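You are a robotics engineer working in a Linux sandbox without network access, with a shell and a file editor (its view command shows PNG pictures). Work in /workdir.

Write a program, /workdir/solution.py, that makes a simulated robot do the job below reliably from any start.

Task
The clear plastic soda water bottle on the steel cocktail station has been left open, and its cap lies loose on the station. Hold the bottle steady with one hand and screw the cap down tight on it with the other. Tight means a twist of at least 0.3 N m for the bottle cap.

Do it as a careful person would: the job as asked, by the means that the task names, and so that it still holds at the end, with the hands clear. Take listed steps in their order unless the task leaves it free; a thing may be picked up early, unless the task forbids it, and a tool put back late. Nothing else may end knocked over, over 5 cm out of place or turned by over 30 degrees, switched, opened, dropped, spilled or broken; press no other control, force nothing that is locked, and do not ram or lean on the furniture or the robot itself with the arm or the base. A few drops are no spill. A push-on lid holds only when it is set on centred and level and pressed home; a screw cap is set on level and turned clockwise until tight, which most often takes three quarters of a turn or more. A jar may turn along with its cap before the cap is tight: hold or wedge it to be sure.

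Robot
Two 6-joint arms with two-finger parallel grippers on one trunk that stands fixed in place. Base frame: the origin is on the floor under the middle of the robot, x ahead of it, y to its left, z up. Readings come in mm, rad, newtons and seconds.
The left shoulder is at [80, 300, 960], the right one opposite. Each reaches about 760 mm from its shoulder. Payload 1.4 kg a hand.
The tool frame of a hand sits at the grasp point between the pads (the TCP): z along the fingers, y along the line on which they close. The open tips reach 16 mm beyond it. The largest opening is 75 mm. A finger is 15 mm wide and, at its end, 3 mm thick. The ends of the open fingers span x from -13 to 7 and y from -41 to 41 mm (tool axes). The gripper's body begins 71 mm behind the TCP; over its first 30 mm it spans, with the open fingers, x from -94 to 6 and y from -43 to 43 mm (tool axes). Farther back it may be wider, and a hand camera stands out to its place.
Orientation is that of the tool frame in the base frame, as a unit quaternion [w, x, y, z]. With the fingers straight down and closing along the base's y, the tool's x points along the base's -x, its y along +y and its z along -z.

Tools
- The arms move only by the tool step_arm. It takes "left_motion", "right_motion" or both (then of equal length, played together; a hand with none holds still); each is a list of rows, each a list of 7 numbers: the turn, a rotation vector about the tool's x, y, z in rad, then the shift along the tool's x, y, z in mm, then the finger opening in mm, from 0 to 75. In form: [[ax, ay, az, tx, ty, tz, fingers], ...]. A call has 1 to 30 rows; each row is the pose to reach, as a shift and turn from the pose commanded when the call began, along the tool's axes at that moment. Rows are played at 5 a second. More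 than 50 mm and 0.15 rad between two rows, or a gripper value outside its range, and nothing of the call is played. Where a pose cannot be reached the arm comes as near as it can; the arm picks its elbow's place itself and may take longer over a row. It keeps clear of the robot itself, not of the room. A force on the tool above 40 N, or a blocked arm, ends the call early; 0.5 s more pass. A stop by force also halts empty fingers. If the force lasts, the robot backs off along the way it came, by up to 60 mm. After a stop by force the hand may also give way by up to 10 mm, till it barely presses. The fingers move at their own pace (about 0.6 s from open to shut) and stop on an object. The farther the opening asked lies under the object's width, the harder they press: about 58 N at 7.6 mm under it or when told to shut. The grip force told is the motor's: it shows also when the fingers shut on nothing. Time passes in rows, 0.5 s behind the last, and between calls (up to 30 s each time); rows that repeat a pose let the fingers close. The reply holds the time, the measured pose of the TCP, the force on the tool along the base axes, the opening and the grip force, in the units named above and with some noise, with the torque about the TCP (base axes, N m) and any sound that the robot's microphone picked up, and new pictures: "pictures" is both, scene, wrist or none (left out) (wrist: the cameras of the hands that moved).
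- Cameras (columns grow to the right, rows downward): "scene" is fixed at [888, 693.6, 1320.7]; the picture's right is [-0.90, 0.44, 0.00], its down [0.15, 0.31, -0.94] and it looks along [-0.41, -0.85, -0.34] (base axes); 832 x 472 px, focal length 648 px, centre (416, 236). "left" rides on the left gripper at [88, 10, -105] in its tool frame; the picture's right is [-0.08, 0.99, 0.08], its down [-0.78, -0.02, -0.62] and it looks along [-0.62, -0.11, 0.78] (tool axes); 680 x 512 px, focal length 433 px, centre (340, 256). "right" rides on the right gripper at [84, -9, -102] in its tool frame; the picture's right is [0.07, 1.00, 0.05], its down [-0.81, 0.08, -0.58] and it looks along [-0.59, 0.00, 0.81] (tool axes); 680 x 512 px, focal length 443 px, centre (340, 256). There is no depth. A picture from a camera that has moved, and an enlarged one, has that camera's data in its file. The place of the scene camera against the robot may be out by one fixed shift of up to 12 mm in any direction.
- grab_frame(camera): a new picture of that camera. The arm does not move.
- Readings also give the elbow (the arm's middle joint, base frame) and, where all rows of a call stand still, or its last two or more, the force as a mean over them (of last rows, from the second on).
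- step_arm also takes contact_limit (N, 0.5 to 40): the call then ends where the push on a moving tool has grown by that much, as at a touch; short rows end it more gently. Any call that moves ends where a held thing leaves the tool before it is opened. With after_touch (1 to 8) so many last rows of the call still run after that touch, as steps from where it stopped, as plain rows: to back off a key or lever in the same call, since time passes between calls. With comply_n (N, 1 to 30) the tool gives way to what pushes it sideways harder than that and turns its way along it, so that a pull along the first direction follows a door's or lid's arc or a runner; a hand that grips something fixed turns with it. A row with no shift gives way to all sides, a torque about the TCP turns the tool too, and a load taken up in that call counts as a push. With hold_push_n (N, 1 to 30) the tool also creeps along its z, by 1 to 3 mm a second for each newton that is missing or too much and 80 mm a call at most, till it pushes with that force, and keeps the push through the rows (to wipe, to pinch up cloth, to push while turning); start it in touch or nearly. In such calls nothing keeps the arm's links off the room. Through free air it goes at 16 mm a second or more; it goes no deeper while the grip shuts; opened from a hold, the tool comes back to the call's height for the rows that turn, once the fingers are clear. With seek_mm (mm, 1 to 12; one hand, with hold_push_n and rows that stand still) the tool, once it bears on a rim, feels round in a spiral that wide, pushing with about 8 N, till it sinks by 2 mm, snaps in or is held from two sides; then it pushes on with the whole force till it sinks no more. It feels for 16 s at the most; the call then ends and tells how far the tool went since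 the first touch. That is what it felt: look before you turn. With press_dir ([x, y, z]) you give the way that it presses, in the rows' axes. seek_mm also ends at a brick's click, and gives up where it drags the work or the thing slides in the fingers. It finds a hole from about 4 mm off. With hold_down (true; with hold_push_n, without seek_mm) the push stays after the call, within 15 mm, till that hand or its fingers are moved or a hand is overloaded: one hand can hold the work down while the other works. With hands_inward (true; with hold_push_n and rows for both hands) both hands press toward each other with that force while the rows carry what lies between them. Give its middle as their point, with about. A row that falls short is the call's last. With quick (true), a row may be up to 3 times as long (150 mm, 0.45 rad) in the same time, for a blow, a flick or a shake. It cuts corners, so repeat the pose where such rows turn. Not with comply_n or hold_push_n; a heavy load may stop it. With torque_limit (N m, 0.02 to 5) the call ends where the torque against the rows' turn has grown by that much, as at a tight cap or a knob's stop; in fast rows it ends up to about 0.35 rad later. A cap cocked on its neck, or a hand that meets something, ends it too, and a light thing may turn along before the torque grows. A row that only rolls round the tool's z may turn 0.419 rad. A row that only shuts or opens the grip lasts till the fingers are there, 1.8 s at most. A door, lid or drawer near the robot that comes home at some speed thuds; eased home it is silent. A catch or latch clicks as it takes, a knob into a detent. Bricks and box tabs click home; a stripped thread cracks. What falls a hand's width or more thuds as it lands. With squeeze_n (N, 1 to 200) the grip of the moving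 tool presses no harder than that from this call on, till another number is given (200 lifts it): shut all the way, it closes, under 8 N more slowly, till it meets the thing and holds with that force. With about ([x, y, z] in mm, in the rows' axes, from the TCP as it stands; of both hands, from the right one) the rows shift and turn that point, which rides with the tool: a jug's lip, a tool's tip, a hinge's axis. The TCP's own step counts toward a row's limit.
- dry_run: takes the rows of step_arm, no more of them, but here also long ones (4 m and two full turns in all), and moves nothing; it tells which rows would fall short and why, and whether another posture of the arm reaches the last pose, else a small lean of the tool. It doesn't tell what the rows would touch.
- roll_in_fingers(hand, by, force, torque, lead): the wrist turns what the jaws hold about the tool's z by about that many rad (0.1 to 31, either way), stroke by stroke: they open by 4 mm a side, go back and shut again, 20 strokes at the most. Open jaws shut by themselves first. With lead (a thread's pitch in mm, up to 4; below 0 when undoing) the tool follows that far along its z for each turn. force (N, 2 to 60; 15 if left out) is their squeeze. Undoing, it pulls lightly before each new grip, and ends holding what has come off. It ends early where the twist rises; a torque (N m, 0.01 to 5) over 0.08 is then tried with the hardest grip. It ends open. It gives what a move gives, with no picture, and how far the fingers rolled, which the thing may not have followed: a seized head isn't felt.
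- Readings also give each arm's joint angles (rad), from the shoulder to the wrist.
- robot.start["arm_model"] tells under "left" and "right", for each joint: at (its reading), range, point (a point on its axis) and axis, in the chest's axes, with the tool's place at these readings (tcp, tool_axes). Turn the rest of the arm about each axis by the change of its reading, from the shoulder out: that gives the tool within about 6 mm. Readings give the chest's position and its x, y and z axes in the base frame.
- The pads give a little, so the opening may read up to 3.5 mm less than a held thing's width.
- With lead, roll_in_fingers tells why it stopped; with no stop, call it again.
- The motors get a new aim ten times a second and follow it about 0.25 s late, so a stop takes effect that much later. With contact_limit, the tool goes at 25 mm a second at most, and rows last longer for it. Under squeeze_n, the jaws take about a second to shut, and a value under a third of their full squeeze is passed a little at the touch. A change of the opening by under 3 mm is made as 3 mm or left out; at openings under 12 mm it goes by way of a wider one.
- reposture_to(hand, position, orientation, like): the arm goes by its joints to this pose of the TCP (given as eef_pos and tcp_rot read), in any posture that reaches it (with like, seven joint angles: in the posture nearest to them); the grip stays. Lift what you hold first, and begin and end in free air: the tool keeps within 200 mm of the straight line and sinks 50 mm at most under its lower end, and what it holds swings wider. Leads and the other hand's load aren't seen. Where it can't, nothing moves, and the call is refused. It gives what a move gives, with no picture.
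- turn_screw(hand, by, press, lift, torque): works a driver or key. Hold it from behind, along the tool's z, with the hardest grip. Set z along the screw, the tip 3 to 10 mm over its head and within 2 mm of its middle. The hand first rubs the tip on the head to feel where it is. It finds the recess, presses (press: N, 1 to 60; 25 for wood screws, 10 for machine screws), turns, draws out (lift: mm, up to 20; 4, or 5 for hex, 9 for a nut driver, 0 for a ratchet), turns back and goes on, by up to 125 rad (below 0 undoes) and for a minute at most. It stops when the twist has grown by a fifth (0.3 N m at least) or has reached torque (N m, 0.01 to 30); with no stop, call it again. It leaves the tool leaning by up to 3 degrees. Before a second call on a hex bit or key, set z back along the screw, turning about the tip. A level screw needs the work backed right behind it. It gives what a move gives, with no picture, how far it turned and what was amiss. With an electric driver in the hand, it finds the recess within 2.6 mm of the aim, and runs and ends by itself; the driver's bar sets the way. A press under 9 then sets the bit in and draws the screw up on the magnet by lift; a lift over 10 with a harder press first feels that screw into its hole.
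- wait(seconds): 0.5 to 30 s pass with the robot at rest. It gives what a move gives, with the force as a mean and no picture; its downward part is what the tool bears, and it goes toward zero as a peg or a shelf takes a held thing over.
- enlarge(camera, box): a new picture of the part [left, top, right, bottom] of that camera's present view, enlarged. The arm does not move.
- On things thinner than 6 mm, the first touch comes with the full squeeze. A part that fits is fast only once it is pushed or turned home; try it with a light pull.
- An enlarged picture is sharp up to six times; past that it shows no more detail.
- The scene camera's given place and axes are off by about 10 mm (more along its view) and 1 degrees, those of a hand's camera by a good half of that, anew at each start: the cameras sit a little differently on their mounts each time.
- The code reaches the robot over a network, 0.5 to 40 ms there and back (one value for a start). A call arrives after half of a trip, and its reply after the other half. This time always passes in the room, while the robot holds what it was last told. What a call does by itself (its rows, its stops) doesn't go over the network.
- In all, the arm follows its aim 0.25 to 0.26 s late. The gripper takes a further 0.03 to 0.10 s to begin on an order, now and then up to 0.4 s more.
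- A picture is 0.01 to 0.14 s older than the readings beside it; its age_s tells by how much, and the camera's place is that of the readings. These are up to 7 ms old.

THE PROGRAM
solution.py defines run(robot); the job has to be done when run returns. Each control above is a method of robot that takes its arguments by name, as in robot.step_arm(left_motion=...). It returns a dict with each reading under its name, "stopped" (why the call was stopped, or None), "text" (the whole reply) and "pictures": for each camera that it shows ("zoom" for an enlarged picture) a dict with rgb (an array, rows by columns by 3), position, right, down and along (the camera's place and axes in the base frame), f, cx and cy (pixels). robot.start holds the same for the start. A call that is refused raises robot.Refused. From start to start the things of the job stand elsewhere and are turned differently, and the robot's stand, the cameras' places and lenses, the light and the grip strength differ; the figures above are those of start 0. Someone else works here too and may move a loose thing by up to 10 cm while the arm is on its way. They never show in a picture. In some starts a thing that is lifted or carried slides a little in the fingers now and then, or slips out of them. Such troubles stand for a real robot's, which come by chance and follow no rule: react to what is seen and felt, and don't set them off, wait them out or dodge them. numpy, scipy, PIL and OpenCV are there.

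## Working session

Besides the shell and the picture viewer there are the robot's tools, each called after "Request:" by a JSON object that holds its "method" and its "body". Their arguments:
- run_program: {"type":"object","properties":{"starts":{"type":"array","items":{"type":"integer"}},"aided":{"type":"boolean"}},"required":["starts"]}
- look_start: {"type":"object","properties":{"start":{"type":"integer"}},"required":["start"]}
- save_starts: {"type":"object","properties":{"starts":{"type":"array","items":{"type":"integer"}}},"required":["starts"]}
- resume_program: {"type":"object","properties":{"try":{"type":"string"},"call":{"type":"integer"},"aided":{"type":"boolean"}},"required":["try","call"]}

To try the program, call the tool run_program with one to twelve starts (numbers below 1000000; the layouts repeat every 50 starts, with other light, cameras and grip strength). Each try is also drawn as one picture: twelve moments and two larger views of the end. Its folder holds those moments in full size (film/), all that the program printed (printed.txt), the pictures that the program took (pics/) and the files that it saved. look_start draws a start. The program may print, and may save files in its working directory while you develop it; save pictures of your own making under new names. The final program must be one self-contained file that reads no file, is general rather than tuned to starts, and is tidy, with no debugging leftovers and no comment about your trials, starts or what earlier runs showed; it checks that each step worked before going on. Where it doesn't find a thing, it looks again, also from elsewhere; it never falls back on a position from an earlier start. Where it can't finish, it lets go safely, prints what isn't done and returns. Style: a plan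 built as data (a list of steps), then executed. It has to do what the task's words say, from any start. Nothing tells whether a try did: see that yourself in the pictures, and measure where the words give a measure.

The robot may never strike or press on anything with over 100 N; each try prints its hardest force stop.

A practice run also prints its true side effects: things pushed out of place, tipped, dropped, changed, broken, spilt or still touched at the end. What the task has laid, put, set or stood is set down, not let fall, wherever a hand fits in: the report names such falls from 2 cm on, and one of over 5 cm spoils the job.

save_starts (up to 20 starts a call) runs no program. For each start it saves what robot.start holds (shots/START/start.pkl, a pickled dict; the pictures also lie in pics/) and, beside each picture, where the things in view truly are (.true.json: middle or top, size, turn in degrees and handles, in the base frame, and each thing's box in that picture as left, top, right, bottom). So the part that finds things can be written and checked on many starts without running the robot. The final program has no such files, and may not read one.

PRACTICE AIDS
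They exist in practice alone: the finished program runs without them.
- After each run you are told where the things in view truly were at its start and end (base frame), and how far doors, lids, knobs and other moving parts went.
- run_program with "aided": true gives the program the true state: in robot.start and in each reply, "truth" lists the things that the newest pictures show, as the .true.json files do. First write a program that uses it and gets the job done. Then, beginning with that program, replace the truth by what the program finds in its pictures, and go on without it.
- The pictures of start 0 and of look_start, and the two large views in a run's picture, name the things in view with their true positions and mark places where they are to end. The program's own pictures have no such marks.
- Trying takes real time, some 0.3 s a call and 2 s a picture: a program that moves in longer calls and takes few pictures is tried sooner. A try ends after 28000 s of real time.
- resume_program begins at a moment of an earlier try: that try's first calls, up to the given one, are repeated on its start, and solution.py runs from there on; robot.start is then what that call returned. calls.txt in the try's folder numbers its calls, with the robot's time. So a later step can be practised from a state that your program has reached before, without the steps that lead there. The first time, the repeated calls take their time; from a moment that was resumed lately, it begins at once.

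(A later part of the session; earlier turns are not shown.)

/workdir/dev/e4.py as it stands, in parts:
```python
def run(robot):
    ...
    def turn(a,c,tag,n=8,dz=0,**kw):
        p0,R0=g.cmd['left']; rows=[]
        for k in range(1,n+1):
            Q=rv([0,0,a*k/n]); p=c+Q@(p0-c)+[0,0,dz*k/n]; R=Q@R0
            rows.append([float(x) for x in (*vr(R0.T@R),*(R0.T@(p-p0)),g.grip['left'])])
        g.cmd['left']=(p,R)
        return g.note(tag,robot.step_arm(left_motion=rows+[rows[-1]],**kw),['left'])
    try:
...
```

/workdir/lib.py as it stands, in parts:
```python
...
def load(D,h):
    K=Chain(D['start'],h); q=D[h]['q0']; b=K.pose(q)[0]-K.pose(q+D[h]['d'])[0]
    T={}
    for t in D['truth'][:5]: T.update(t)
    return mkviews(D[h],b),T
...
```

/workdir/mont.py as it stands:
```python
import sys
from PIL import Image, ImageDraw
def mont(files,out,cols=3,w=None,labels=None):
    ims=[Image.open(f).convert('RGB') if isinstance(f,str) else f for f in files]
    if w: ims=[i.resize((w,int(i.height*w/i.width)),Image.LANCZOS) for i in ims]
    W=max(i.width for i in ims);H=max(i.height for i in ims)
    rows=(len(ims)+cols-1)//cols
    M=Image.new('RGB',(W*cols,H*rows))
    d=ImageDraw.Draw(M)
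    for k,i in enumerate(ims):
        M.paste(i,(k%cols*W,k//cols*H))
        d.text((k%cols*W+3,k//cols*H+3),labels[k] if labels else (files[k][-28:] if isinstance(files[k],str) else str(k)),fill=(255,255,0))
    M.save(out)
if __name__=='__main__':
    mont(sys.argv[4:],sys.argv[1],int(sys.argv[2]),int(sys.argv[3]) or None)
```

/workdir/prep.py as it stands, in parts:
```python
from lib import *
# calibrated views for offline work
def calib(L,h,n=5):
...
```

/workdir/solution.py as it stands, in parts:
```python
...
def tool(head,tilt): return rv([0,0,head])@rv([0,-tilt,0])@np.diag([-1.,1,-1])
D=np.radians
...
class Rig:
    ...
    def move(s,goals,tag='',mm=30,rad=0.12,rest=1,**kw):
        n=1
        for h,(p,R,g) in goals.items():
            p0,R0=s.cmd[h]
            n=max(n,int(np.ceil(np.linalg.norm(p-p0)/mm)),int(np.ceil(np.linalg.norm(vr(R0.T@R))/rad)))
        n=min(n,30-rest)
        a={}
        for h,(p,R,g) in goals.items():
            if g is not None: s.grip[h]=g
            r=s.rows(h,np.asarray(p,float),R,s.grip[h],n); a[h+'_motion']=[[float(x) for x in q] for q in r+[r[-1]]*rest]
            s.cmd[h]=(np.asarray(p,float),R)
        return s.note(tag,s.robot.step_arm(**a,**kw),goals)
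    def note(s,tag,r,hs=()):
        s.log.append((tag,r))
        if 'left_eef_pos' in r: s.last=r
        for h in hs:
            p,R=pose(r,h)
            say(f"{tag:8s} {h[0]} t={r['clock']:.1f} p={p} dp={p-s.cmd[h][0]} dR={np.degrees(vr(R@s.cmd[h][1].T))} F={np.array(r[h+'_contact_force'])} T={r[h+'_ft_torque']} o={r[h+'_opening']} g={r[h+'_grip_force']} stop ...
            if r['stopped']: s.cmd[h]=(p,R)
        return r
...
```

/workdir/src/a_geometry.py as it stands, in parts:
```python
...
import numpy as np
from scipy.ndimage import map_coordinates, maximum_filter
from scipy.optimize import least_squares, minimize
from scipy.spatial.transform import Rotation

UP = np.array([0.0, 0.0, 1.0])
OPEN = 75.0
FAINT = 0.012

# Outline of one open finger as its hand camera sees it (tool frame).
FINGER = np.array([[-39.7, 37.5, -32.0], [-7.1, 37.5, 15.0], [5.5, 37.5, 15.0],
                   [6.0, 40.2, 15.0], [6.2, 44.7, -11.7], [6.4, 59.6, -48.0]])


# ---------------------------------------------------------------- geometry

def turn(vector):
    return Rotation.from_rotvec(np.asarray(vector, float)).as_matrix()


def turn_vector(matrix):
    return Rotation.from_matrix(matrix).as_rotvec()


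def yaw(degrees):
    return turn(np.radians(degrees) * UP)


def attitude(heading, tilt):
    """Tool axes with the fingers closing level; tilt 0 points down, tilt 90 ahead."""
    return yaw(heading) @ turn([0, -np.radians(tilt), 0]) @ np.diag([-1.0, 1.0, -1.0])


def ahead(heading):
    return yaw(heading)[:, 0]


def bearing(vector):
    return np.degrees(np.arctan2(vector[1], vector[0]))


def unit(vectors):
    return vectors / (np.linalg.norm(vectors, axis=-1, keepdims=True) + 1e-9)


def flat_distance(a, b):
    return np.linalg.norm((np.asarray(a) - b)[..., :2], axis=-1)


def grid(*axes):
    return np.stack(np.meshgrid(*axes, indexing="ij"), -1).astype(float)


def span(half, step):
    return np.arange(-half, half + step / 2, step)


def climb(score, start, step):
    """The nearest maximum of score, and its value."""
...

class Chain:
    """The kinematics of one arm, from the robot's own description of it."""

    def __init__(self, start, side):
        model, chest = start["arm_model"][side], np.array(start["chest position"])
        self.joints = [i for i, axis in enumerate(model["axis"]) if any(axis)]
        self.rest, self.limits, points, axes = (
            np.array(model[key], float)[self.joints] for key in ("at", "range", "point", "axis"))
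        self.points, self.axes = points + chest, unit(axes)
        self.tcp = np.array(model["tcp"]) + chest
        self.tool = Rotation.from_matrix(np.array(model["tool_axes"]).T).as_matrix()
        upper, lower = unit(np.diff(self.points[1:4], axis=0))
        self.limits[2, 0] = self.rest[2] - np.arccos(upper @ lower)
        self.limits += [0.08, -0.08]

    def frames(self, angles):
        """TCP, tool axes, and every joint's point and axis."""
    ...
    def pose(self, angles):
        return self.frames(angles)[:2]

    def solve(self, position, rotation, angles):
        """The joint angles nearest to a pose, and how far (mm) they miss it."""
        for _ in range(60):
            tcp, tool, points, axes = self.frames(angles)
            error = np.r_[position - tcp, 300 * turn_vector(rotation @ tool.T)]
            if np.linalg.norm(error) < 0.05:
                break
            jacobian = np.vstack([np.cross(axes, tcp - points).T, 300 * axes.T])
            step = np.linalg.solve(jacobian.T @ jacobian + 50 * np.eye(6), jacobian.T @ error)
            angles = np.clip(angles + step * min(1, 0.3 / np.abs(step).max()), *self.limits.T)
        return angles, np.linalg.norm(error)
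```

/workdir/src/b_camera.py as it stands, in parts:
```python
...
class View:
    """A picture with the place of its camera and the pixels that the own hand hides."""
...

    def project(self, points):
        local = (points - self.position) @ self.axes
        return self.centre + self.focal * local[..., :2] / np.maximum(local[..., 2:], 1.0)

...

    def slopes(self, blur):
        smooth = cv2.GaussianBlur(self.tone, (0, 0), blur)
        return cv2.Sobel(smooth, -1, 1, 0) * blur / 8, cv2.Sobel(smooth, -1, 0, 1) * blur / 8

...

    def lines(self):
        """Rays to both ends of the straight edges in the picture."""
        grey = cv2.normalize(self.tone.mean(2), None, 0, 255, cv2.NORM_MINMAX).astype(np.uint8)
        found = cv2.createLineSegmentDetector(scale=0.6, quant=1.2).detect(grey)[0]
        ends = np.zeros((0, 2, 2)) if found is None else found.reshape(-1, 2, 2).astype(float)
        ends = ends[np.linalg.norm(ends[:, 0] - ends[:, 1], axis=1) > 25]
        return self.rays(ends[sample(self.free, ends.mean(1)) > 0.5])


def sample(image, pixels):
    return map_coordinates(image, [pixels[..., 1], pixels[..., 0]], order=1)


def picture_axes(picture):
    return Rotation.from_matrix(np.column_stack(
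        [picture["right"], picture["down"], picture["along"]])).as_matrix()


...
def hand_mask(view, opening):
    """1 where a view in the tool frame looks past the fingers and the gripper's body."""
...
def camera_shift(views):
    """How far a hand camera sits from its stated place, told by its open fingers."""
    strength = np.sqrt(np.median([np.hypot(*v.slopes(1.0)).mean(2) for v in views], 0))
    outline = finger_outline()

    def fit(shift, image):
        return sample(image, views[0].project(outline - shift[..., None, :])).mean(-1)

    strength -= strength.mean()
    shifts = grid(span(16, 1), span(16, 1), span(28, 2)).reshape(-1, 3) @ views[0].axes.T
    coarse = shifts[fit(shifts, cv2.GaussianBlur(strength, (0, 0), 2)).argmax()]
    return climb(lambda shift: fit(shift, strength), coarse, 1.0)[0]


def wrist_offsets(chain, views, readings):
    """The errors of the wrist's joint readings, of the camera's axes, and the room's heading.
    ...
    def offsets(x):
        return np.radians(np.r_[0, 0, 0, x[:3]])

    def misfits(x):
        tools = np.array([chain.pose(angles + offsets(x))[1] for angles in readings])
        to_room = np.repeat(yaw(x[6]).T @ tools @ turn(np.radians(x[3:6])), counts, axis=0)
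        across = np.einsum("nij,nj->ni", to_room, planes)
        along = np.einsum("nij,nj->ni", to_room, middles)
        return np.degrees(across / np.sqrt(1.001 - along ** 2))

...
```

View /workdir/pics/m.png

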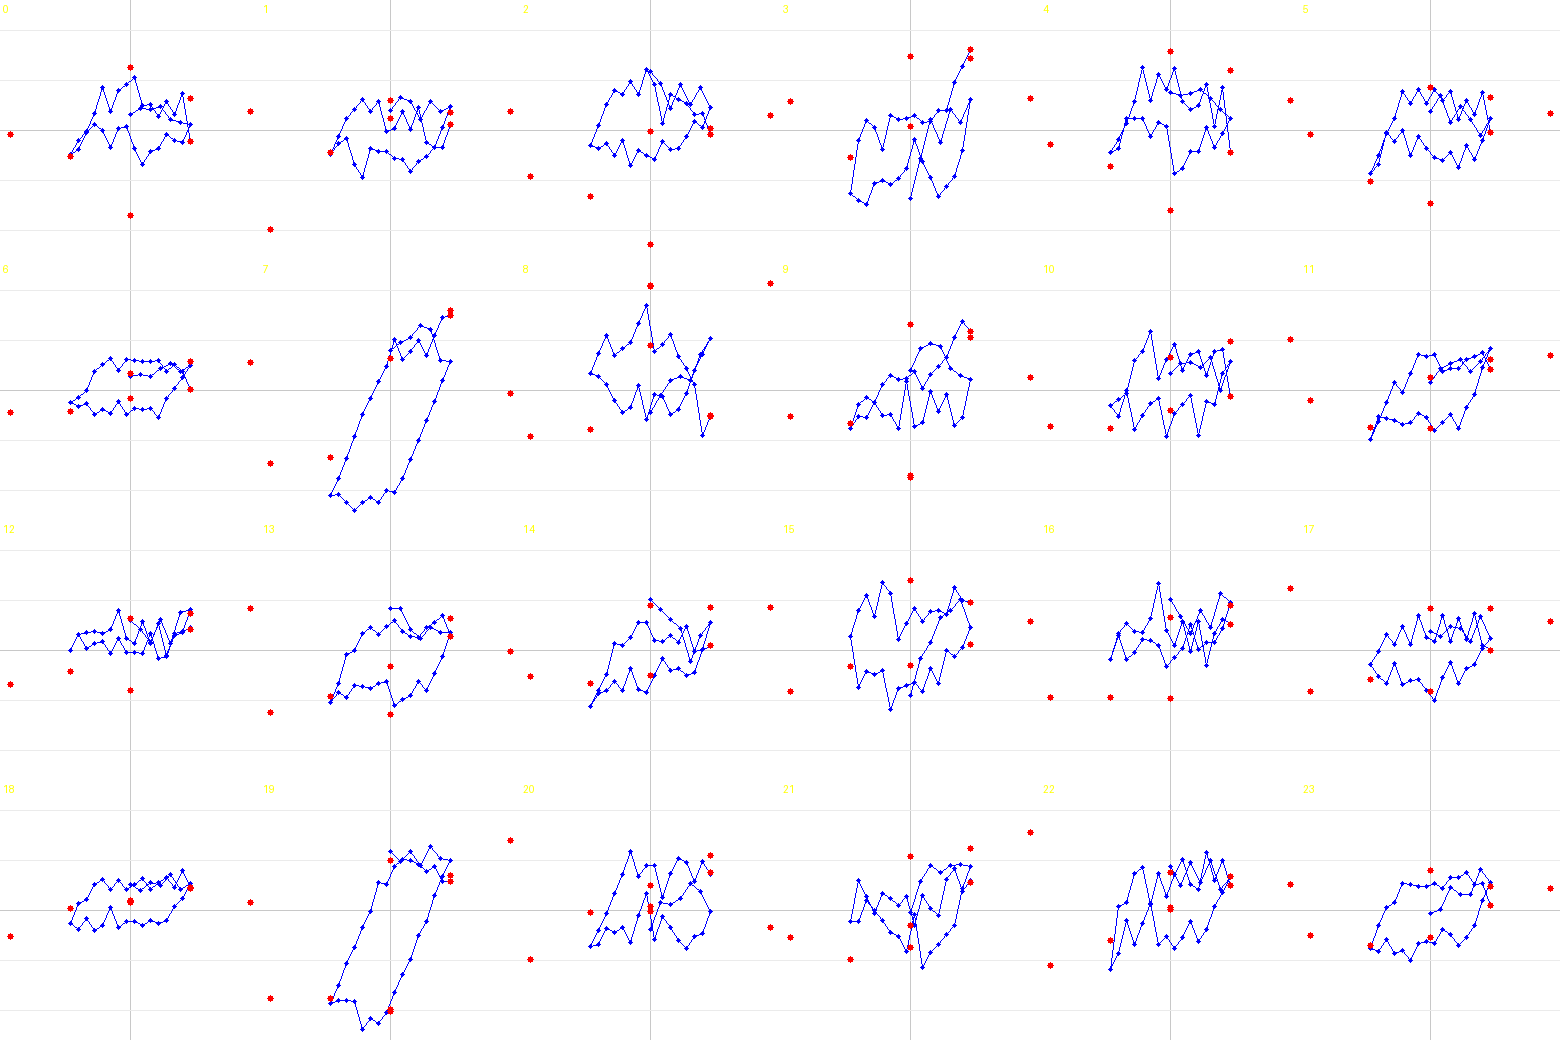

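```bash
cd /workdir && cat summ.py | head -40; ls shots/0 shots/0/pics; python3 - <<'E'
import json,glob
names={}
for f in glob.glob('/workdir/shots/*/pics/*.true.json'):
    t=json.load(open(f)); t=t['things'] if isinstance(t,dict) else t
    for x in t: names.setdefault(x['name'],x)
for k,x in names.items(): print(k,x.get('centre'),x.get('size'))
E
```

```text
import json,pickle,glob,numpy as np
for s in sorted(int(p.split('/')[1]) for p in glob.glob('shots/*')):
    t=json.load(open(f'shots/{s}/pics/000_scene.true.json'))['things']
    c=json.load(open(f'shots/{s}/pics/000_scene.json'))
    b=[x for x in t if x['name']=='soda water bottle']
    b=b[0] if b else None
    z=b['foot_top_z'][0] if b else 783
    caps=[x for x in t if x['name']=='bottle cap' and x['centre'][2]<z+50]
    print(s,'B',b and (b['centre'],b['size'],b['foot_top_z'],b.get('box')),'C',[(x['centre'],x['size'],x['tilt'],x.get('box')) for x in caps],'cam',c['position'])
    print('      ',[(x['name'][:6],x['centre'][:2],x['foot_top_z'][1]) for x in t if x['name'] not in('soda water bottle','bottle cap')])
shots/0:
pics
start.pkl

shots/0/pics:
000_left.json
000_left.png
000_left.true.json
000_right.json
000_right.png
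000_right.true.json
000_scene.json
000_scene.png
000_scene.true.json
soda water bottle [537.0, -51.0, 905.0] [56.0, 56.0, 235.0]
still water bottle [515.0, -289.0, 879.0] [60.0, 60.0, 184.0]
bottle cap [515.0, -289.0, 964.0] [38.0, 38.0, 22.0]
rinse tin [632.0, -490.0, 875.0] [78.0, 76.0, 175.0]
lime juice bottle [659.0, -497.0, 864.0] [56.0, 56.0, 174.0]
sugar syrup bottle [678.0, -613.0, 897.0] [60.0, 60.0, 241.0]
whisky bottle [554.0, -573.0, 919.0] [70.0, 70.0, 260.0]
bar spoon [619.0, -495.0, 965.0] [23.0, 9.0, 356.0]
speed pourer [554.0, -573.0, 1076.0] [29.0, 29.0, 79.0]
white rum bottle [506.0, -673.0, 942.0] [70.0, 70.0, 314.0]
```

```bash
cd /workdir && cat > t7.py <<'E'
from lib import *
A=pickle.load(open('A.pkl','rb'))
ims=[]
for n in (0,11,17,37,34,89):
  for h,i in(('left',3),('right',3)):
    V,T=load(A[n],h); v=V[i]; a=A[n][h]['a']; print(n,h,a,T['bottle'],T['cap'])
    G=grid(np.arange(60,-200,-1),np.arange(260,-130,-1))
    P=T['bottle']+G[...,:1]*ahead(a)+G[...,1:]*ahead(a+90)
    px=v.project(P).astype(np.float32)
    im=cv2.remap((255*(v.rgb/255.)**.7).astype(np.uint8),px[...,0],px[...,1],cv2.INTER_CUBIC)
    for y in range(10,260,50): cv2.line(im,(0,y),(20,y),(255,255,0))
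    ims.append(Image.fromarray(im))
mont(ims,'pics/m.png',4,390)
E
python3 t7.py
```

```text
0 left 3.4873902563664285 [682. -74. 783.] [659. 103. 783.]
0 right 4.583472913985992 [682. -74. 783.] [659. 103. 783.]
11 left 2.3727125079781657 [ 579. -118.  778.] [623. 134. 778.]
11 right 3.406757906567175 [ 579. -118.  778.] [623. 134. 778.]
17 left -7.066330973022423 [495. -70. 784.] [519.  63. 784.]
17 right -5.201351697467605 [495. -70. 784.] [519.  63. 784.]
37 left 47.194871927256635 [641. -76. 786.] [553.  61. 786.]
37 right 47.54065126590498 [641. -76. 786.] [553.  61. 786.]
34 left -4.620625726799995 [637. -13. 771.] [684.  43. 771.]
34 right -3.5031524275598707 [637. -13. 771.] [684.  43. 771.]
89 left 2.7283991703953236 [669. -38. 777.] [666.  51. 777.]
89 right 3.8693042690043904 [669. -38. 777.] [666.  51. 777.]
```

View /workdir/pics/m.png

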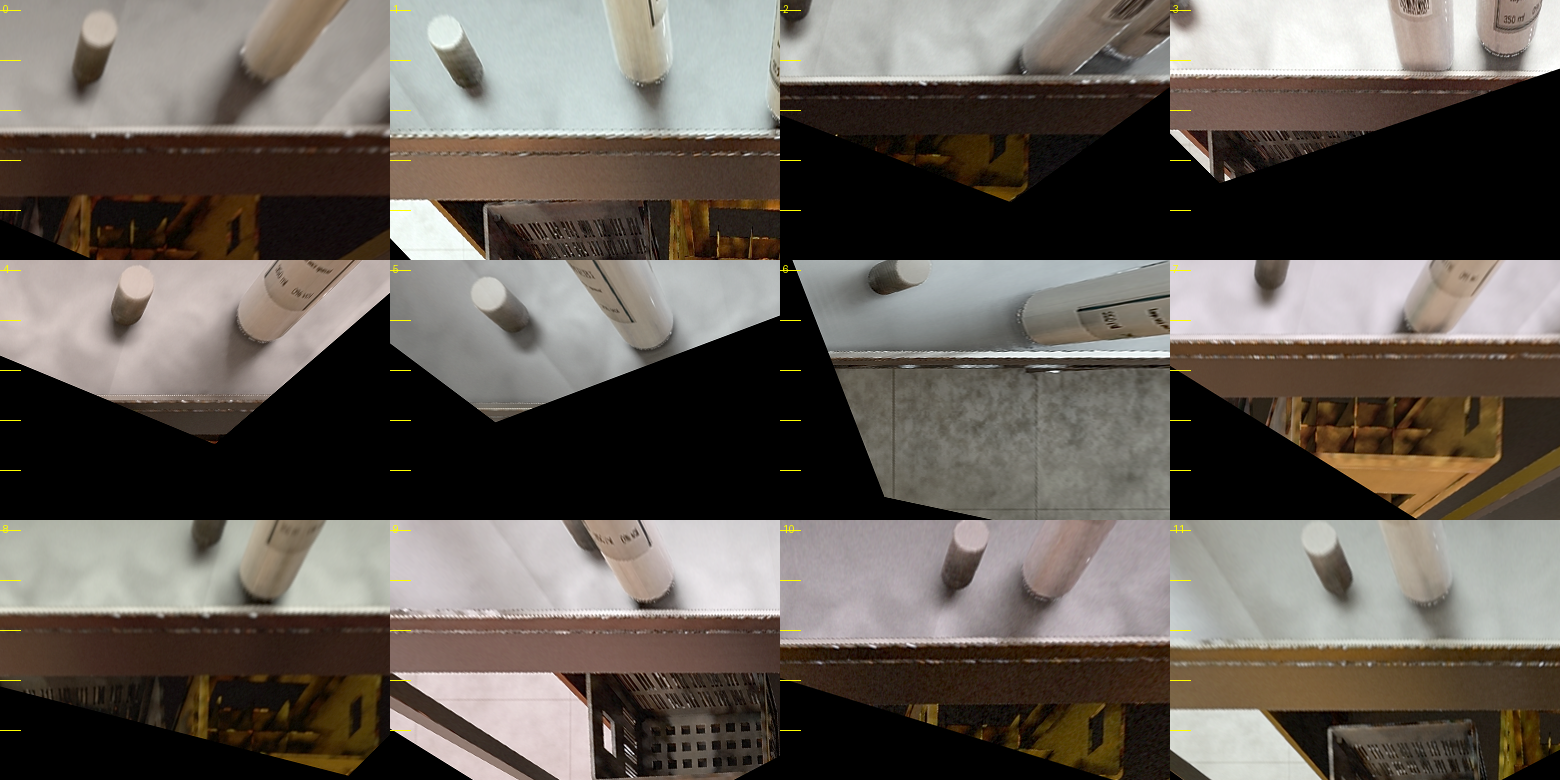

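```bash
cd /workdir && cat > t8.py <<'E'
from lib import *
ims=[]
for n in (5,7,19):
    L=pickle.load(open(f'runs/005_start{n}/log.pkl','rb'))
    for t,r in L:
        for k,c in r.get('pictures',{}).items():
            if t=='hover' and k in('left','zoom') or (t,k)==('lift','left'): ims.append(Image.fromarray(c['rgb']).rotate(180))
mont(ims,'pics/m.png',3,500)
E
python3 t8.py
```

```text
(no output)
```

View /workdir/pics/m.png

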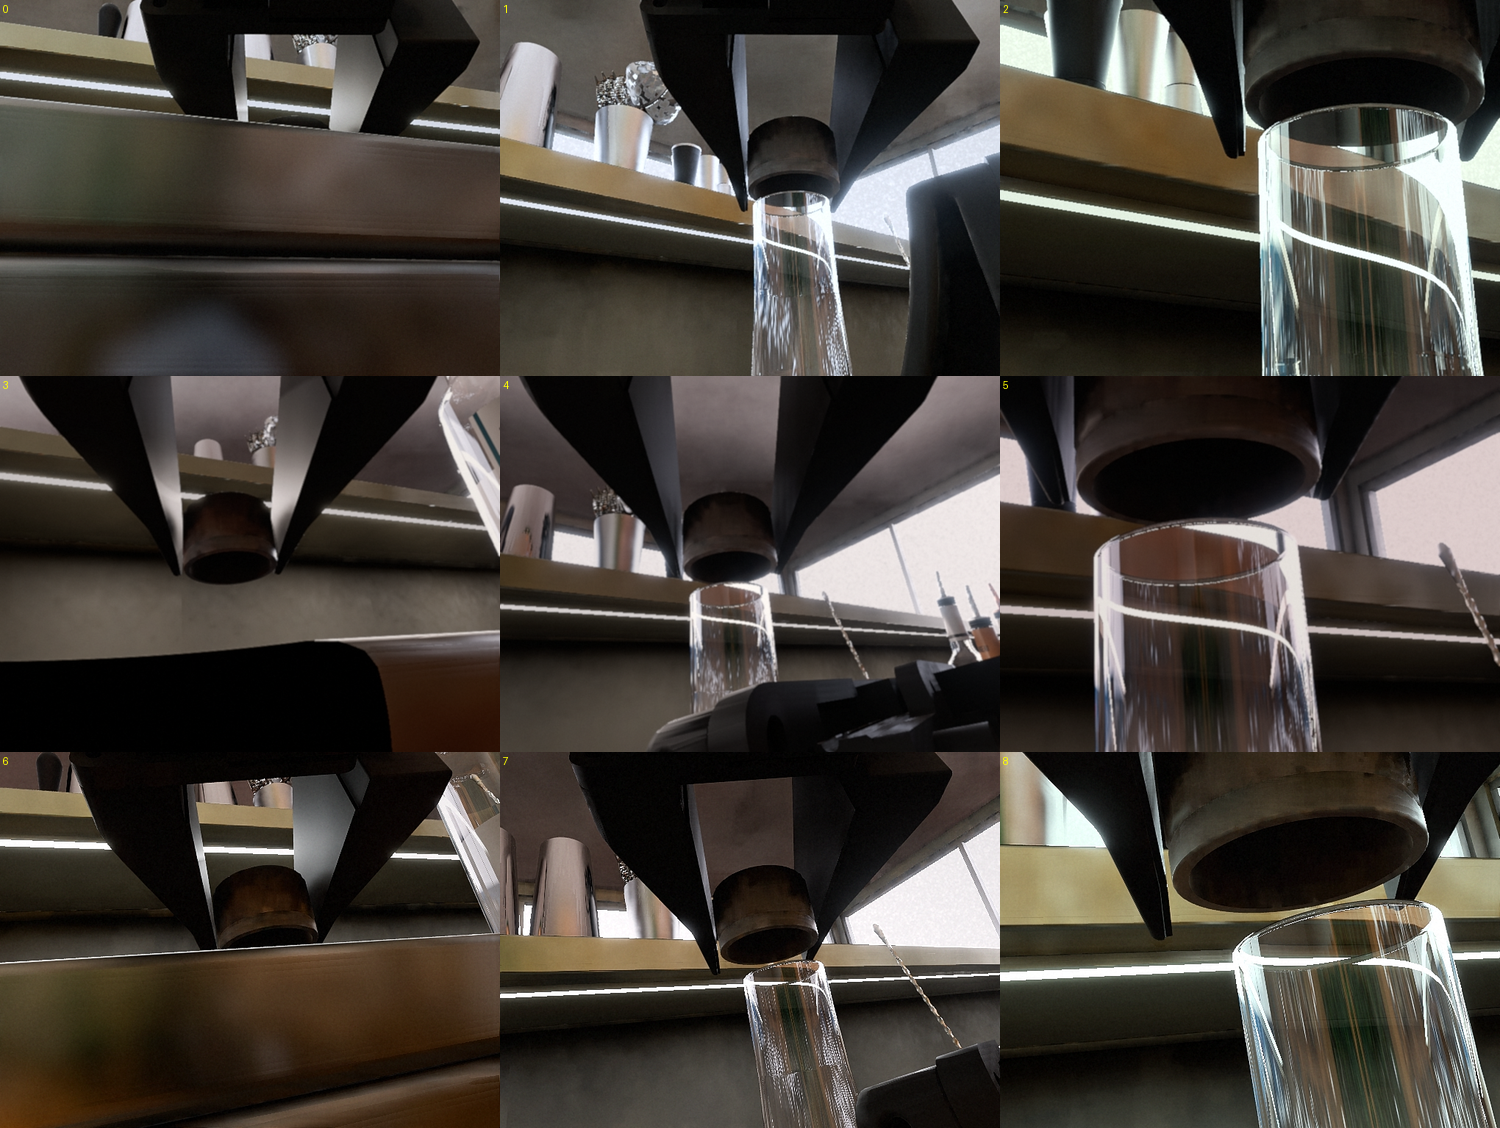

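```bash
cd /workdir && df -h . | tail -1 && cat > src/c_shapes.py <<'E'


# ---------------------------------------------------------------- finding things

class Outline:
    """The edges by which a round, standing thing shows in a picture.

    Walls are (radius, height, radius, height, points); rims are (radius, height, side, points)
    with side 1 for the half that faces the camera and -1 for the far half.
    """

    def __init__(self, walls, rims):
        rows = []
        for r0, h0, r1, h1, count in walls:
            for t in (np.arange(count) + 0.5) / count:
                rows += [(r0 + t * (r1 - r0), h0 + t * (h1 - h0), (r1 - r0) / (h1 - h0), side, 0)
                         for side in (1, -1)]
        for radius, height, side, count in rims:
            rows += [(radius, height, 0, 0, angle + (side > 0) * np.pi)
                     for angle in np.linspace(-1.5, 1.5, count + 2)[1:-1]]
        self.radius, self.height, self.slope, self.side, self.angle = np.array(rows).T

    def pixels(self, view, feet, axes=np.eye(3)):
        """Where the edges of things standing at feet fall in a view, and which way they run."""
        offset = ((feet - view.position) @ axes)[..., None, :]
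        touch = (self.slope * (offset[..., 2] + self.height) - self.radius) / np.maximum(
            np.hypot(offset[..., 0], offset[..., 1]), 1.0)
        angle = (np.arctan2(offset[..., 1], offset[..., 0]) + self.angle
                 + self.side * np.arccos(np.clip(touch, -1, 1)))
        out = np.stack([np.cos(angle), np.sin(angle), 0 * angle], -1)
        points = out * self.radius[:, None] + UP * self.height[:, None]
        along = np.where(self.side[:, None] != 0, out * self.slope[:, None] + UP,
                         out[..., [1, 0, 2]] * [-1, 1, 0])
        pixels, further = (view.project(feet[..., None, :] + (points + step * along) @ axes.T)
                           for step in (0, 0.1))
        return pixels, unit(further - pixels)

    def score(self, views, feet, spread, axes=np.eye(3)):
        """How well things standing at feet agree with the views: 1 at best, 0 by chance."""
        match = seen = 0
        for view in views:
            pixels, way = self.pixels(view, feet, axes)
            cosine, sine = (sample(field, pixels) for field in view.edges(spread))
            u, v = way[..., 0], way[..., 1]
            match += (cosine * (v * v - u * u) - 2 * sine * u * v).mean(-1)
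            seen += sample(view.free, pixels).mean(-1)
        return match / np.maximum(seen, 0.6 * len(views))

    def candidates(self, views, feet, spread, axes=np.eye(3)):
        scores = np.array([self.score(views, layer, spread, axes) for layer in feet])
        peaks = scores == maximum_filter(scores, 5)
        return feet[peaks][np.argsort(-scores[peaks])[:6]]

    def search(self, views, middle, reach, step=5.0):
        """The best place for the foot within reach (x, y, z) of middle, and its score."""
        def refine(foot):
            for spread in (3.0, 1.5):
                foot, score = climb(lambda x: self.score(views, x, spread), foot, spread)
            return foot, score - max(abs(foot[2] - middle[2]) - reach[2], 0) / 100

        feet = middle + grid(*(span(half, step) for half in reach))
        return max(map(refine, self.candidates(views, feet, 3.0)), key=lambda found: found[1])

    def measure(self, view, guess, reach):
        """The pose of a thing seen from close by, which may lean, and its score."""
        def leaning(x):
            return guess.axes @ turn(np.radians([2 * x[3], 2 * x[4], 0]))

        def refine(foot):
            x = np.r_[foot, 0, 0]
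            for spread in (6.0, 3.0, 1.5):
                x, score = climb(lambda x: self.score([view], x[:3], spread, leaning(x)),
                                 x, spread / 4)
            return Pose(x[:3], leaning(x)), score

        feet = guess.place + grid(span(reach, 1), span(reach, 1), span(reach, 3)) @ view.axes.T
        return max(map(refine, self.candidates([view], feet, 6.0, guess.axes)),
                   key=lambda found: found[1])


CAP = Outline([(16.3, 2, 16.3, 20, 6)], [(16, 0, 1, 7), (15.8, 21.8, 1, 7), (15.8, 21.8, -1, 7)])
CAP_FROM_BELOW = Outline([(16.3, 2, 16.3, 18, 6)],
                         [(16.2, 0, -1, 22), (13.6, 0, 1, 18), (16, 21.6, 1, 14)])
NECK = Outline([(13.7, -28, 13.1, -2, 16)], [(13, 0, 1, 20), (13, 0, -1, 14)])
BOTTLE = Outline([(27.7, 5, 27.7, 155, 10), (26.5, 160, 17, 175, 4), (14.3, 186, 13.2, 232, 6)],
                 [(27, 1, 1, 6), (27, 99, 1, 3), (27, 99, -1, 3), (13, 235, 1, 3)])
STILL_WATER = Outline([(30, 5, 30, 120, 10), (28, 128, 18, 137, 3), (13.5, 148, 13.5, 162, 2),
                       (16.4, 164, 16.4, 183, 4)],
                      [(29, 1, 1, 5), (29.5, 106, 1, 3), (16, 163, 1, 3), (16, 184, -1, 3)])


def front_edge(views, bottle, room_heading):
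    """The heading that points into the station, and a point where its bright top ends."""
    depths, found = np.arange(15.0, 240.0), []
    for heading in room_heading + np.array([-90, 0, 90]):
        if abs(heading) < 80:
            strips = bottle + grid(-depths, span(240, 10), [0])[:, :, 0] @ yaw(heading).T
            rise = seen = 0
            for view in views:
                inner, outer = (view.project(strips + side * ahead(heading)) for side in (5, -5))
                tone = view.tone.mean(2)
                free = sample(view.free, inner) * sample(view.free, outer)
                rise += (free * np.clip(sample(tone, inner) - sample(tone, outer), -1, 1)).sum(1)
                seen += free.sum(1)
            rise = gaussian_filter1d(rise / np.maximum(seen, 40), 2)
            found.append((rise.max(), heading, bottle - depths[rise.argmax()] * ahead(heading)))
    return max(found)[1:]
E
python3 - <<'E'
s=open('/workdir/src/b_camera.py').read()
a=s.index("    def slopes("); b=s.index("    def lines(")
s=s[:a]+'''    def slopes(self):
        smooth = cv2.GaussianBlur(self.tone, (0, 0), 1.0)
        return cv2.Sobel(smooth, -1, 1, 0) / 8, cv2.Sobel(smooth, -1, 0, 1) / 8

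    def edges(self, spread):
        """Crisp edges as cosine and sine of twice their angle, evened out in contrast."""
        if spread not in self.cache:
            du, dv = self.slopes()
            uu, vv, uv = (du * du).mean(2), (dv * dv).mean(2), (du * dv).mean(2)
            disc = cv2.getStructuringElement(cv2.MORPH_ELLIPSE, (7, 7))
            crest = cv2.morphologyEx(np.sqrt(uu + vv), cv2.MORPH_TOPHAT, disc) ** 2
            weight = self.free * crest / (cv2.dilate(crest, disc) + FAINT ** 2) / (uu + vv + 1e-9)
            weight *= np.hypot(1, 1.3 * spread)
            self.cache[spread] = [cv2.GaussianBlur(field * weight, (0, 0), spread)
                                  for field in (uu - vv, 2 * uv)]
        return self.cache[spread]

'''+s[b:]
s=s.replace("v.slopes(1.0)","v.slopes()")
open('/workdir/src/b_camera.py','w').write(s)
s=open('/workdir/src/a_geometry.py').read()
s=s.replace("from scipy.ndimage import map_coordinates","from scipy.ndimage import gaussian_filter1d, map_coordinates")
s=s.replace("from scipy.spatial.transform","from scipy.spatial.distance import cdist\nfrom scipy.spatial.transform")
s=s.replace('''class Chain:''','''@dataclass
class Pose:
    place: np.ndarray
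    axes: np.ndarray

    def __matmul__(self, other):
        return Pose(self.place + self.axes @ other.place, self.axes @ other.axes)

    def __add__(self, shift):
        return Pose(self.place + shift, self.axes)

    def inverse(self):
        return Pose(-self.place @ self.axes, self.axes.T)

    def way_to(self, other, mm, rad):
        """Poses on the straight way to another one, at most mm and rad apart."""
        shift, twist = other.place - self.place, turn_vector(other.axes @ self.axes.T)
        count = int(max(np.linalg.norm(shift) / mm, np.linalg.norm(twist) / rad)) + 1
        return [Pose(self.place + t * shift, turn(t * twist) @ self.axes)
                for t in np.arange(1, count + 1) / count]


class Chain:''')
s=s.replace("        return self.frames(angles)[:2]","        return Pose(*self.frames(angles)[:2])")
s=s.replace("def solve(self, position, rotation, angles):","def solve(self, pose, angles):").replace("np.r_[position - tcp, 300 * turn_vector(rotation @ tool.T)]","np.r_[pose.place - tcp, 300 * turn_vector(pose.axes @ tool.T)]")
open('/workdir/src/a_geometry.py','w').write(s)
s=open('/workdir/src/b_camera.py').read()
s=s.replace("chain.pose(angles + offsets(x))[1]","chain.pose(angles + offsets(x)).axes")
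open('/workdir/src/b_camera.py','w').write(s)
s=open('/workdir/lib.py').read()
s=s.replace("b=K.pose(q)[0]-K.pose(q+D[h]['d'])[0]","b=K.pose(q).place-K.pose(q+D[h]['d']).place")
open('/workdir/lib.py','w').write(s)
E
cat > src/d_hand.py <<'E'


# ---------------------------------------------------------------- hands

class Setback(Exception):
    """A step did not have the result that it should have."""


class Hand:
    """An arm with its gripper and camera. Its poses are corrected for the joints' errors."""

    def __init__(self, robot, side, readings):
        self.robot, self.side, self.readings = robot, side, readings
        self.chain = Chain(robot.start, side)
        self.offsets, self.shift = np.zeros(6), np.zeros(3)
        self.lens_shift, self.lens_turn = np.zeros(3), np.eye(3)
        self.lens = self.tool_view(robot.start["pictures"][side]).position
        self.command = self.goal = self.read_pose()
        self.opening = OPEN
        self.ways, self.sag = np.zeros(6), np.zeros(6)

    def read(self, name):
        return np.array(self.readings[f"{self.side}_{name}"], float)

    def read_angles(self):
        return self.read("joint angles")[self.chain.joints]

    def read_pose(self):
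        return Pose(self.read("eef_pos"),
                    Rotation.from_quat(np.roll(self.read("tcp_rot"), -1)).as_matrix())

    def pose(self):
        """Where the tool is."""
        angles = self.read_angles()
        pose = self.chain.pose(angles + self.offsets)
        return pose + (self.read("eef_pos") - self.chain.pose(angles).place + self.shift)

    def angles_for(self, pose):
        """The joint readings at which the tool has a pose, and how far they miss it."""
        angles, miss = self.chain.solve(pose + -self.shift, self.read_angles() + self.offsets)
        return angles - self.offsets, miss

    def reaches(self, pose, spare=6.0):
        outward = unit(pose.place - self.chain.points[1])
        return self.angles_for(pose + spare * outward)[1] < 1.0

    def heading_to(self, place):
        return bearing(place - self.chain.points[0])

    def hull(self, pose, opening):
        """Points on the fingers, and points on the gripper's body and the camera."""
        fingers = [(x, side * (opening / 2 + y), z) for z, back, thick in FINGER_SECTIONS
                   for x in np.linspace(back, 6, 3) for y in (0, thick) for side in (1, -1)]
        body = grid([-94, -60, -27, 6], span(45, 30), [-71, -101, -140, -180]).reshape(-1, 3)
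        ball = unit(grid(*[span(1, 1)] * 3).reshape(-1, 3))
        rest = np.vstack([body, self.lens + 24 * ball, self.lens * [0.45, 1, 1] + 16 * ball])
        return [pose.place + np.array(points) @ pose.axes.T for points in (fingers, rest)]

    # Seeing

    def picture(self):
        return self.robot.grab_frame(camera=self.side)["pictures"][self.side]

    def tool_view(self, picture):
        camera = self.read_pose().inverse() @ Pose(picture["position"], picture_axes(picture))
        return View(picture, camera.place + self.lens_shift, self.lens_turn @ camera.axes)

    def look(self):
        view = self.tool_view(self.picture())
        view.free = hand_mask(view, self.read("opening"))
        return view.carried(self.pose())

    def look_closely(self, point):
        """An enlarged view around a point near the fingertips."""
        middle = self.blank.project((self.pose().inverse() @ Pose(point, np.eye(3))).place)
        half = np.array(self.blank.free.shape[::-1]) // 4
        middle = np.clip(middle, half, 3 * half).astype(int)
        reply = self.robot.enlarge(camera=self.side, box=np.r_[middle - half, middle + half].tolist())
        return self.tool_view(reply["pictures"]["zoom"]).carried(self.pose())

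    def calibrate(self, lookouts):
        """Learn the errors of camera and wrist; gives the views taken and the room's heading."""
        views = [self.tool_view(self.robot.start["pictures"][self.side])]
        angles = [self.read_angles()]
        for pose in lookouts:
            self.move(pose)
            views.append(self.tool_view(self.picture()))
            angles.append(self.read_angles())
        self.lens_shift = camera_shift(views)
        for view in views:
            view.position = view.position + self.lens_shift
            view.free = hand_mask(view, OPEN)
        self.blank, self.lens = views[0], views[0].position
        self.offsets, self.lens_turn, room_heading = wrist_offsets(self.chain, views, angles)
        poses = [self.chain.pose(q + self.offsets) for q in angles]
        self.shift = self.chain.pose(angles[0]).place - poses[0].place
        self.goal = self.pose()
        for view in views:
            view.axes = self.lens_turn @ view.axes
        return [v.carried(pose + self.shift) for v, pose in zip(views[1:], poses[1:])], room_heading

    # Moving

    def play(self, commands, **options):
        """Send poses as rows, and come to rest on the last."""
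        for first in range(0, len(commands), 29):
            batch, origin = commands[first:first + 29], self.command.inverse()
            rows = [np.r_[turn_vector(row.axes), row.place, self.opening].tolist()
                    for row in (origin @ command for command in batch + batch[-1:])]
            reply = self.robot.step_arm(**{f"{self.side}_motion": rows}, **options)
            self.readings.update(reply)
            self.command = batch[-1]
            if reply["stopped"] or any("out of reach" in key for key in reply):
                self.command, self.goal, self.sag = self.read_pose(), self.pose(), np.zeros(6)
                raise Setback(f"the {self.side} arm stopped: {reply['stopped'] or 'out of reach'}")

    def lead(self, angles):
        """The command that brings the soft, sticking joints to these angles."""
        stretch = flat_distance(self.chain.pose(angles).place, self.chain.points[0])
        friction = FRICTION + SHOULDER_FRICTION * max(stretch - 350, 0) / 300
        return self.chain.pose(angles + self.sag + friction * self.ways)

    def move(self, *poses, speed=150.0):
        """Go through poses on straight lines."""
        commands, before = [], self.angles_for(self.goal)[0]
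        for pose in poses:
            for between in self.goal.way_to(pose, speed / 5, 0.09):
                angles = self.angles_for(between)[0]
                self.ways = np.clip(self.ways + (angles - before) / REVERSAL, -1, 1)
                commands.append(self.lead(angles))
                before = angles
            self.goal = pose
        self.play(commands)

    def correct(self, wanted):
        """Work off the joints' distance from a pose in the moves that follow."""
        error = self.angles_for(wanted)[0] - self.read_angles()
        ways = np.clip(self.ways + error / REVERSAL, -1, 1)
        self.sag = np.clip(self.sag + 0.6 * (error - (ways - self.ways) * REVERSAL), -0.03, 0.03)
        self.ways = ways

    def settle(self, pose, speed=60.0, within=1.5):
        """Go to a pose and correct until the tool is really there."""
        self.move(pose, speed=speed)
        for _ in range(7):
            if np.linalg.norm(self.pose().place - pose.place) < within:
                return
            self.correct(pose)
            self.move(pose)
        if np.linalg.norm(self.pose().place - pose.place) > within + 6:
            raise Setback(f"the {self.side} hand does not get to its place")

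    def open(self, opening):
        self.opening = opening
        self.play([self.command] * 2)

    def shut(self, squeeze):
        self.opening = 0.0
        self.play([self.command] * 3, squeeze_n=squeeze)

    def holds(self, width):
        return self.opening == 0 and abs(self.read("opening") - width) < 7
E
python3 - <<'E'
s=open('/workdir/src/b_camera.py').read()
s=s.replace('''    def project(self, points):''','''    def carried(self, tool):
        """This view, taken from the tool frame into the base frame."""
        self.position, self.axes = tool.place + tool.axes @ self.position, tool.axes @ self.axes
        return self

    def project(self, points):''')
open('/workdir/src/b_camera.py','w').write(s)
s=open('/workdir/src/a_geometry.py').read()
a=s.index("UP = "); b=s.index("# ------")
s=s[:a]+'''UP = np.array([0.0, 0.0, 1.0])

# The things (mm). Widths are as the fingers read them.
BOTTLE_HEIGHT, BOTTLE_WIDTH = 235.0, 53.0
CAP_HEIGHT, CAP_WIDTH = 22.0, 35.0
SEAT_DEPTH = 15.0

# How they are handled (mm, degrees, N, N m).
HOLD_HEIGHT, HOLD_TILT, HOLD_SQUEEZE = 115.0, 85.0, 30.0
CAP_OPENING, CAP_TILT, CAP_SQUEEZE = 58.0, 80.0, 35.0
STROKE, STROKE_STEP = 45.0, 7.5
TIGHT = 0.55

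# The hand (tool frame): the outline of an open finger as its camera sees it, and sections
# through a finger as (z, x of its back, thickness).
OPEN = 75.0
FINGER = np.array([[-39.7, 37.5, -32.0], [-7.1, 37.5, 15.0], [5.5, 37.5, 15.0],
                   [6.0, 40.2, 15.0], [6.2, 44.7, -11.7], [6.4, 59.6, -48.0]])
FINGER_SECTIONS = [(16, -8, 3), (0, -19, 5), (-16, -29, 9), (-32, -40, 15), (-48, -50, 22),
                   (-68, -66, 28)]

# The joints (rad): how far each trails its command, how much more the shoulder does on a
# stretched arm, and over what way that lag turns round.
FRICTION = np.array([0.004, 0.005, 0.005, 0.003, 0.003, 0.003])
SHOULDER_FRICTION = np.array([0, 0.009, 0, 0, 0, 0])
REVERSAL = 0.0015

# Seeing: the faintest edge that counts in full, the score at which a thing counts as seen, and
# two sets of places for the left hand to look from as (x, y, z, heading, tilt).
FAINT = 0.012
SEEN = 0.28
LOOKOUTS = [(310, 270, 1020, -14, 12), (325, 290, 1065, -39, 33), (365, 145, 1005, -13, 36),
            (375, 130, 1085, -32, 18)]
OTHER_LOOKOUTS = [(390, 330, 1040, 5, 33), (385, 220, 1050, -48, 38), (390, 50, 1080, 5, 28),
                  (380, 200, 1000, -20, 40)]
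REST = (330, 270, 1040, -10, 45)


'''+s[b:]
s='''"""Screw the loose cap onto the open soda water bottle.

The right hand holds the bottle where it stands. The left hand takes the cap from the side, sets
it on the neck under its own camera, and turns it clockwise, stroke by stroke, until both wrists
feel that it is tight. Lengths are in mm; headings and tilts are in degrees.
"""
'''+s
open('/workdir/src/a_geometry.py','w').write(s)
E
cat > src/e_job.py <<'E'


# ---------------------------------------------------------------- the job

def lookout(hand, x, y, z, heading, tilt):
    mirror = 1 if hand.side == "left" else -1
    return Pose(np.array([x, mirror * y, z], float), attitude(mirror * heading, tilt))


def bottle_grip(foot, heading, back=0.0):
    return Pose(foot + HOLD_HEIGHT * UP - (back - 3) * ahead(heading), attitude(heading, HOLD_TILT))


def cap_grip(foot, heading, tilt):
    """The tool around a standing cap, with the fingertips just clear of the top."""
    lowest = 16 * np.cos(np.radians(tilt)) + 6.4 * np.sin(np.radians(tilt))
    back = 6 * np.cos(np.radians(tilt)) ** 2
    return Pose(foot + (lowest + 3) * UP - back * ahead(heading), attitude(heading, tilt))


def best(options, lack):
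    """The choice with the highest merit among (merit, choice) pairs."""
    options = list(options)
    if not options:
        raise Setback(lack)
    return max(options, key=lambda option: option[0])[1]


class Job:
    """What is known of the station, and the steps that are done on it."""

    def __init__(self, robot):
        readings = dict(robot.start)
        self.capper, self.holder = Hand(robot, "left", readings), Hand(robot, "right", readings)
        self.views = {}
        self.room_heading = self.inward = self.edge = None
        self.bottle = self.home = self.neighbour = self.cap = None
        self.hold_heading = self.home_heading = self.sweep = None
        self.held = self.neck = None

    # Room to move

    def room(self, hand, pose, opening, bottle=None, other=None):
        """The least distance of a hand from the station, the bottles and the other hand."""
        fingers, rest = hand.hull(pose, opening)
        points = np.vstack([fingers, rest])
        rest = rest - self.edge
        gaps = [np.maximum(rest[:, 2] + 5, -rest @ ahead(self.inward)).min()]
        for foot, height in ((self.neighbour, 186), (bottle, BOTTLE_HEIGHT)):
            if foot is not None:
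                above, off = points[:, 2] - foot[2] - height, flat_distance(points, foot)
                gaps += [np.maximum(above + 50, off - 30).min(), np.maximum(above, off - 19).min()]
        if other is not None:
            gaps.append(cdist(points, other).min() - 6)
        return min(gaps)

    def holder_hull(self, foot, heading):
        return np.vstack(self.holder.hull(bottle_grip(foot, heading), BOTTLE_WIDTH + 3))

    def cap_room(self, pose):
        return self.room(self.capper, pose, CAP_OPENING, self.bottle,
                         self.holder_hull(self.bottle, self.hold_heading))

    def bottle_headings(self):
        """Headings from which the bottle can be taken, with their merits."""
        natural = self.holder.heading_to(self.bottle)
        for heading in natural + span(50, 5):
            way = [bottle_grip(self.bottle, heading, back) for back in (0, 35, 70)]
            room = min(self.room(self.holder, pose, OPEN) for pose in way)
            if room > 3 and all(map(self.holder.reaches, way)):
                yield min(room, 18) - 0.1 * abs(heading - natural), heading

    def cap_grips(self, foot, tilts, least):
        """Headings and tilts at which a cap can be taken with so much room, with their merits."""
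        natural = self.capper.heading_to(foot)
        for tilt in tilts:
            for heading in natural + span(60, 6):
                pose = cap_grip(foot, heading, tilt)
                room = min(self.cap_room(pose + rise * UP) for rise in (0, 30))
                if room > least and self.capper.reaches(pose):
                    yield min(room, 20) - 0.1 * abs(heading - natural), (heading, tilt)

    def cap_spots(self, heading, tilt):
        """Places near the edge to which the cap can be drawn, with their merits."""
        start = cap_grip(self.cap, heading, tilt)
        level = self.cap - ((self.cap - self.edge) @ ahead(self.inward) - 58) * ahead(self.inward)
        for aside in span(120, 20):
            spot = level + aside * ahead(self.inward + 90)
            end = cap_grip(spot, heading, tilt)
            room = min(self.cap_room(pose + 4 * UP) for pose in start.way_to(end, 15, 1))
            if room > 0 and self.capper.reaches(end) and any(self.cap_grips(spot, [CAP_TILT], 18)):
                yield min(room, 12) - 0.03 * abs(aside), spot

    def stroke_at(self, foot, heading):
        """The headings through which the cap can be turned on a bottle that is held so."""
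        other, natural = self.holder_hull(foot, heading), self.capper.heading_to(foot)
        top = foot + (BOTTLE_HEIGHT - SEAT_DEPTH) * UP
        sweep = []
        for way in natural + np.arange(STROKE / 2, -65, -STROKE_STEP):
            pose = cap_grip(top, way, CAP_TILT)
            if (self.room(self.capper, pose, CAP_OPENING, other=other) > 12
                    and self.capper.reaches(pose + 45 * UP, 10)):
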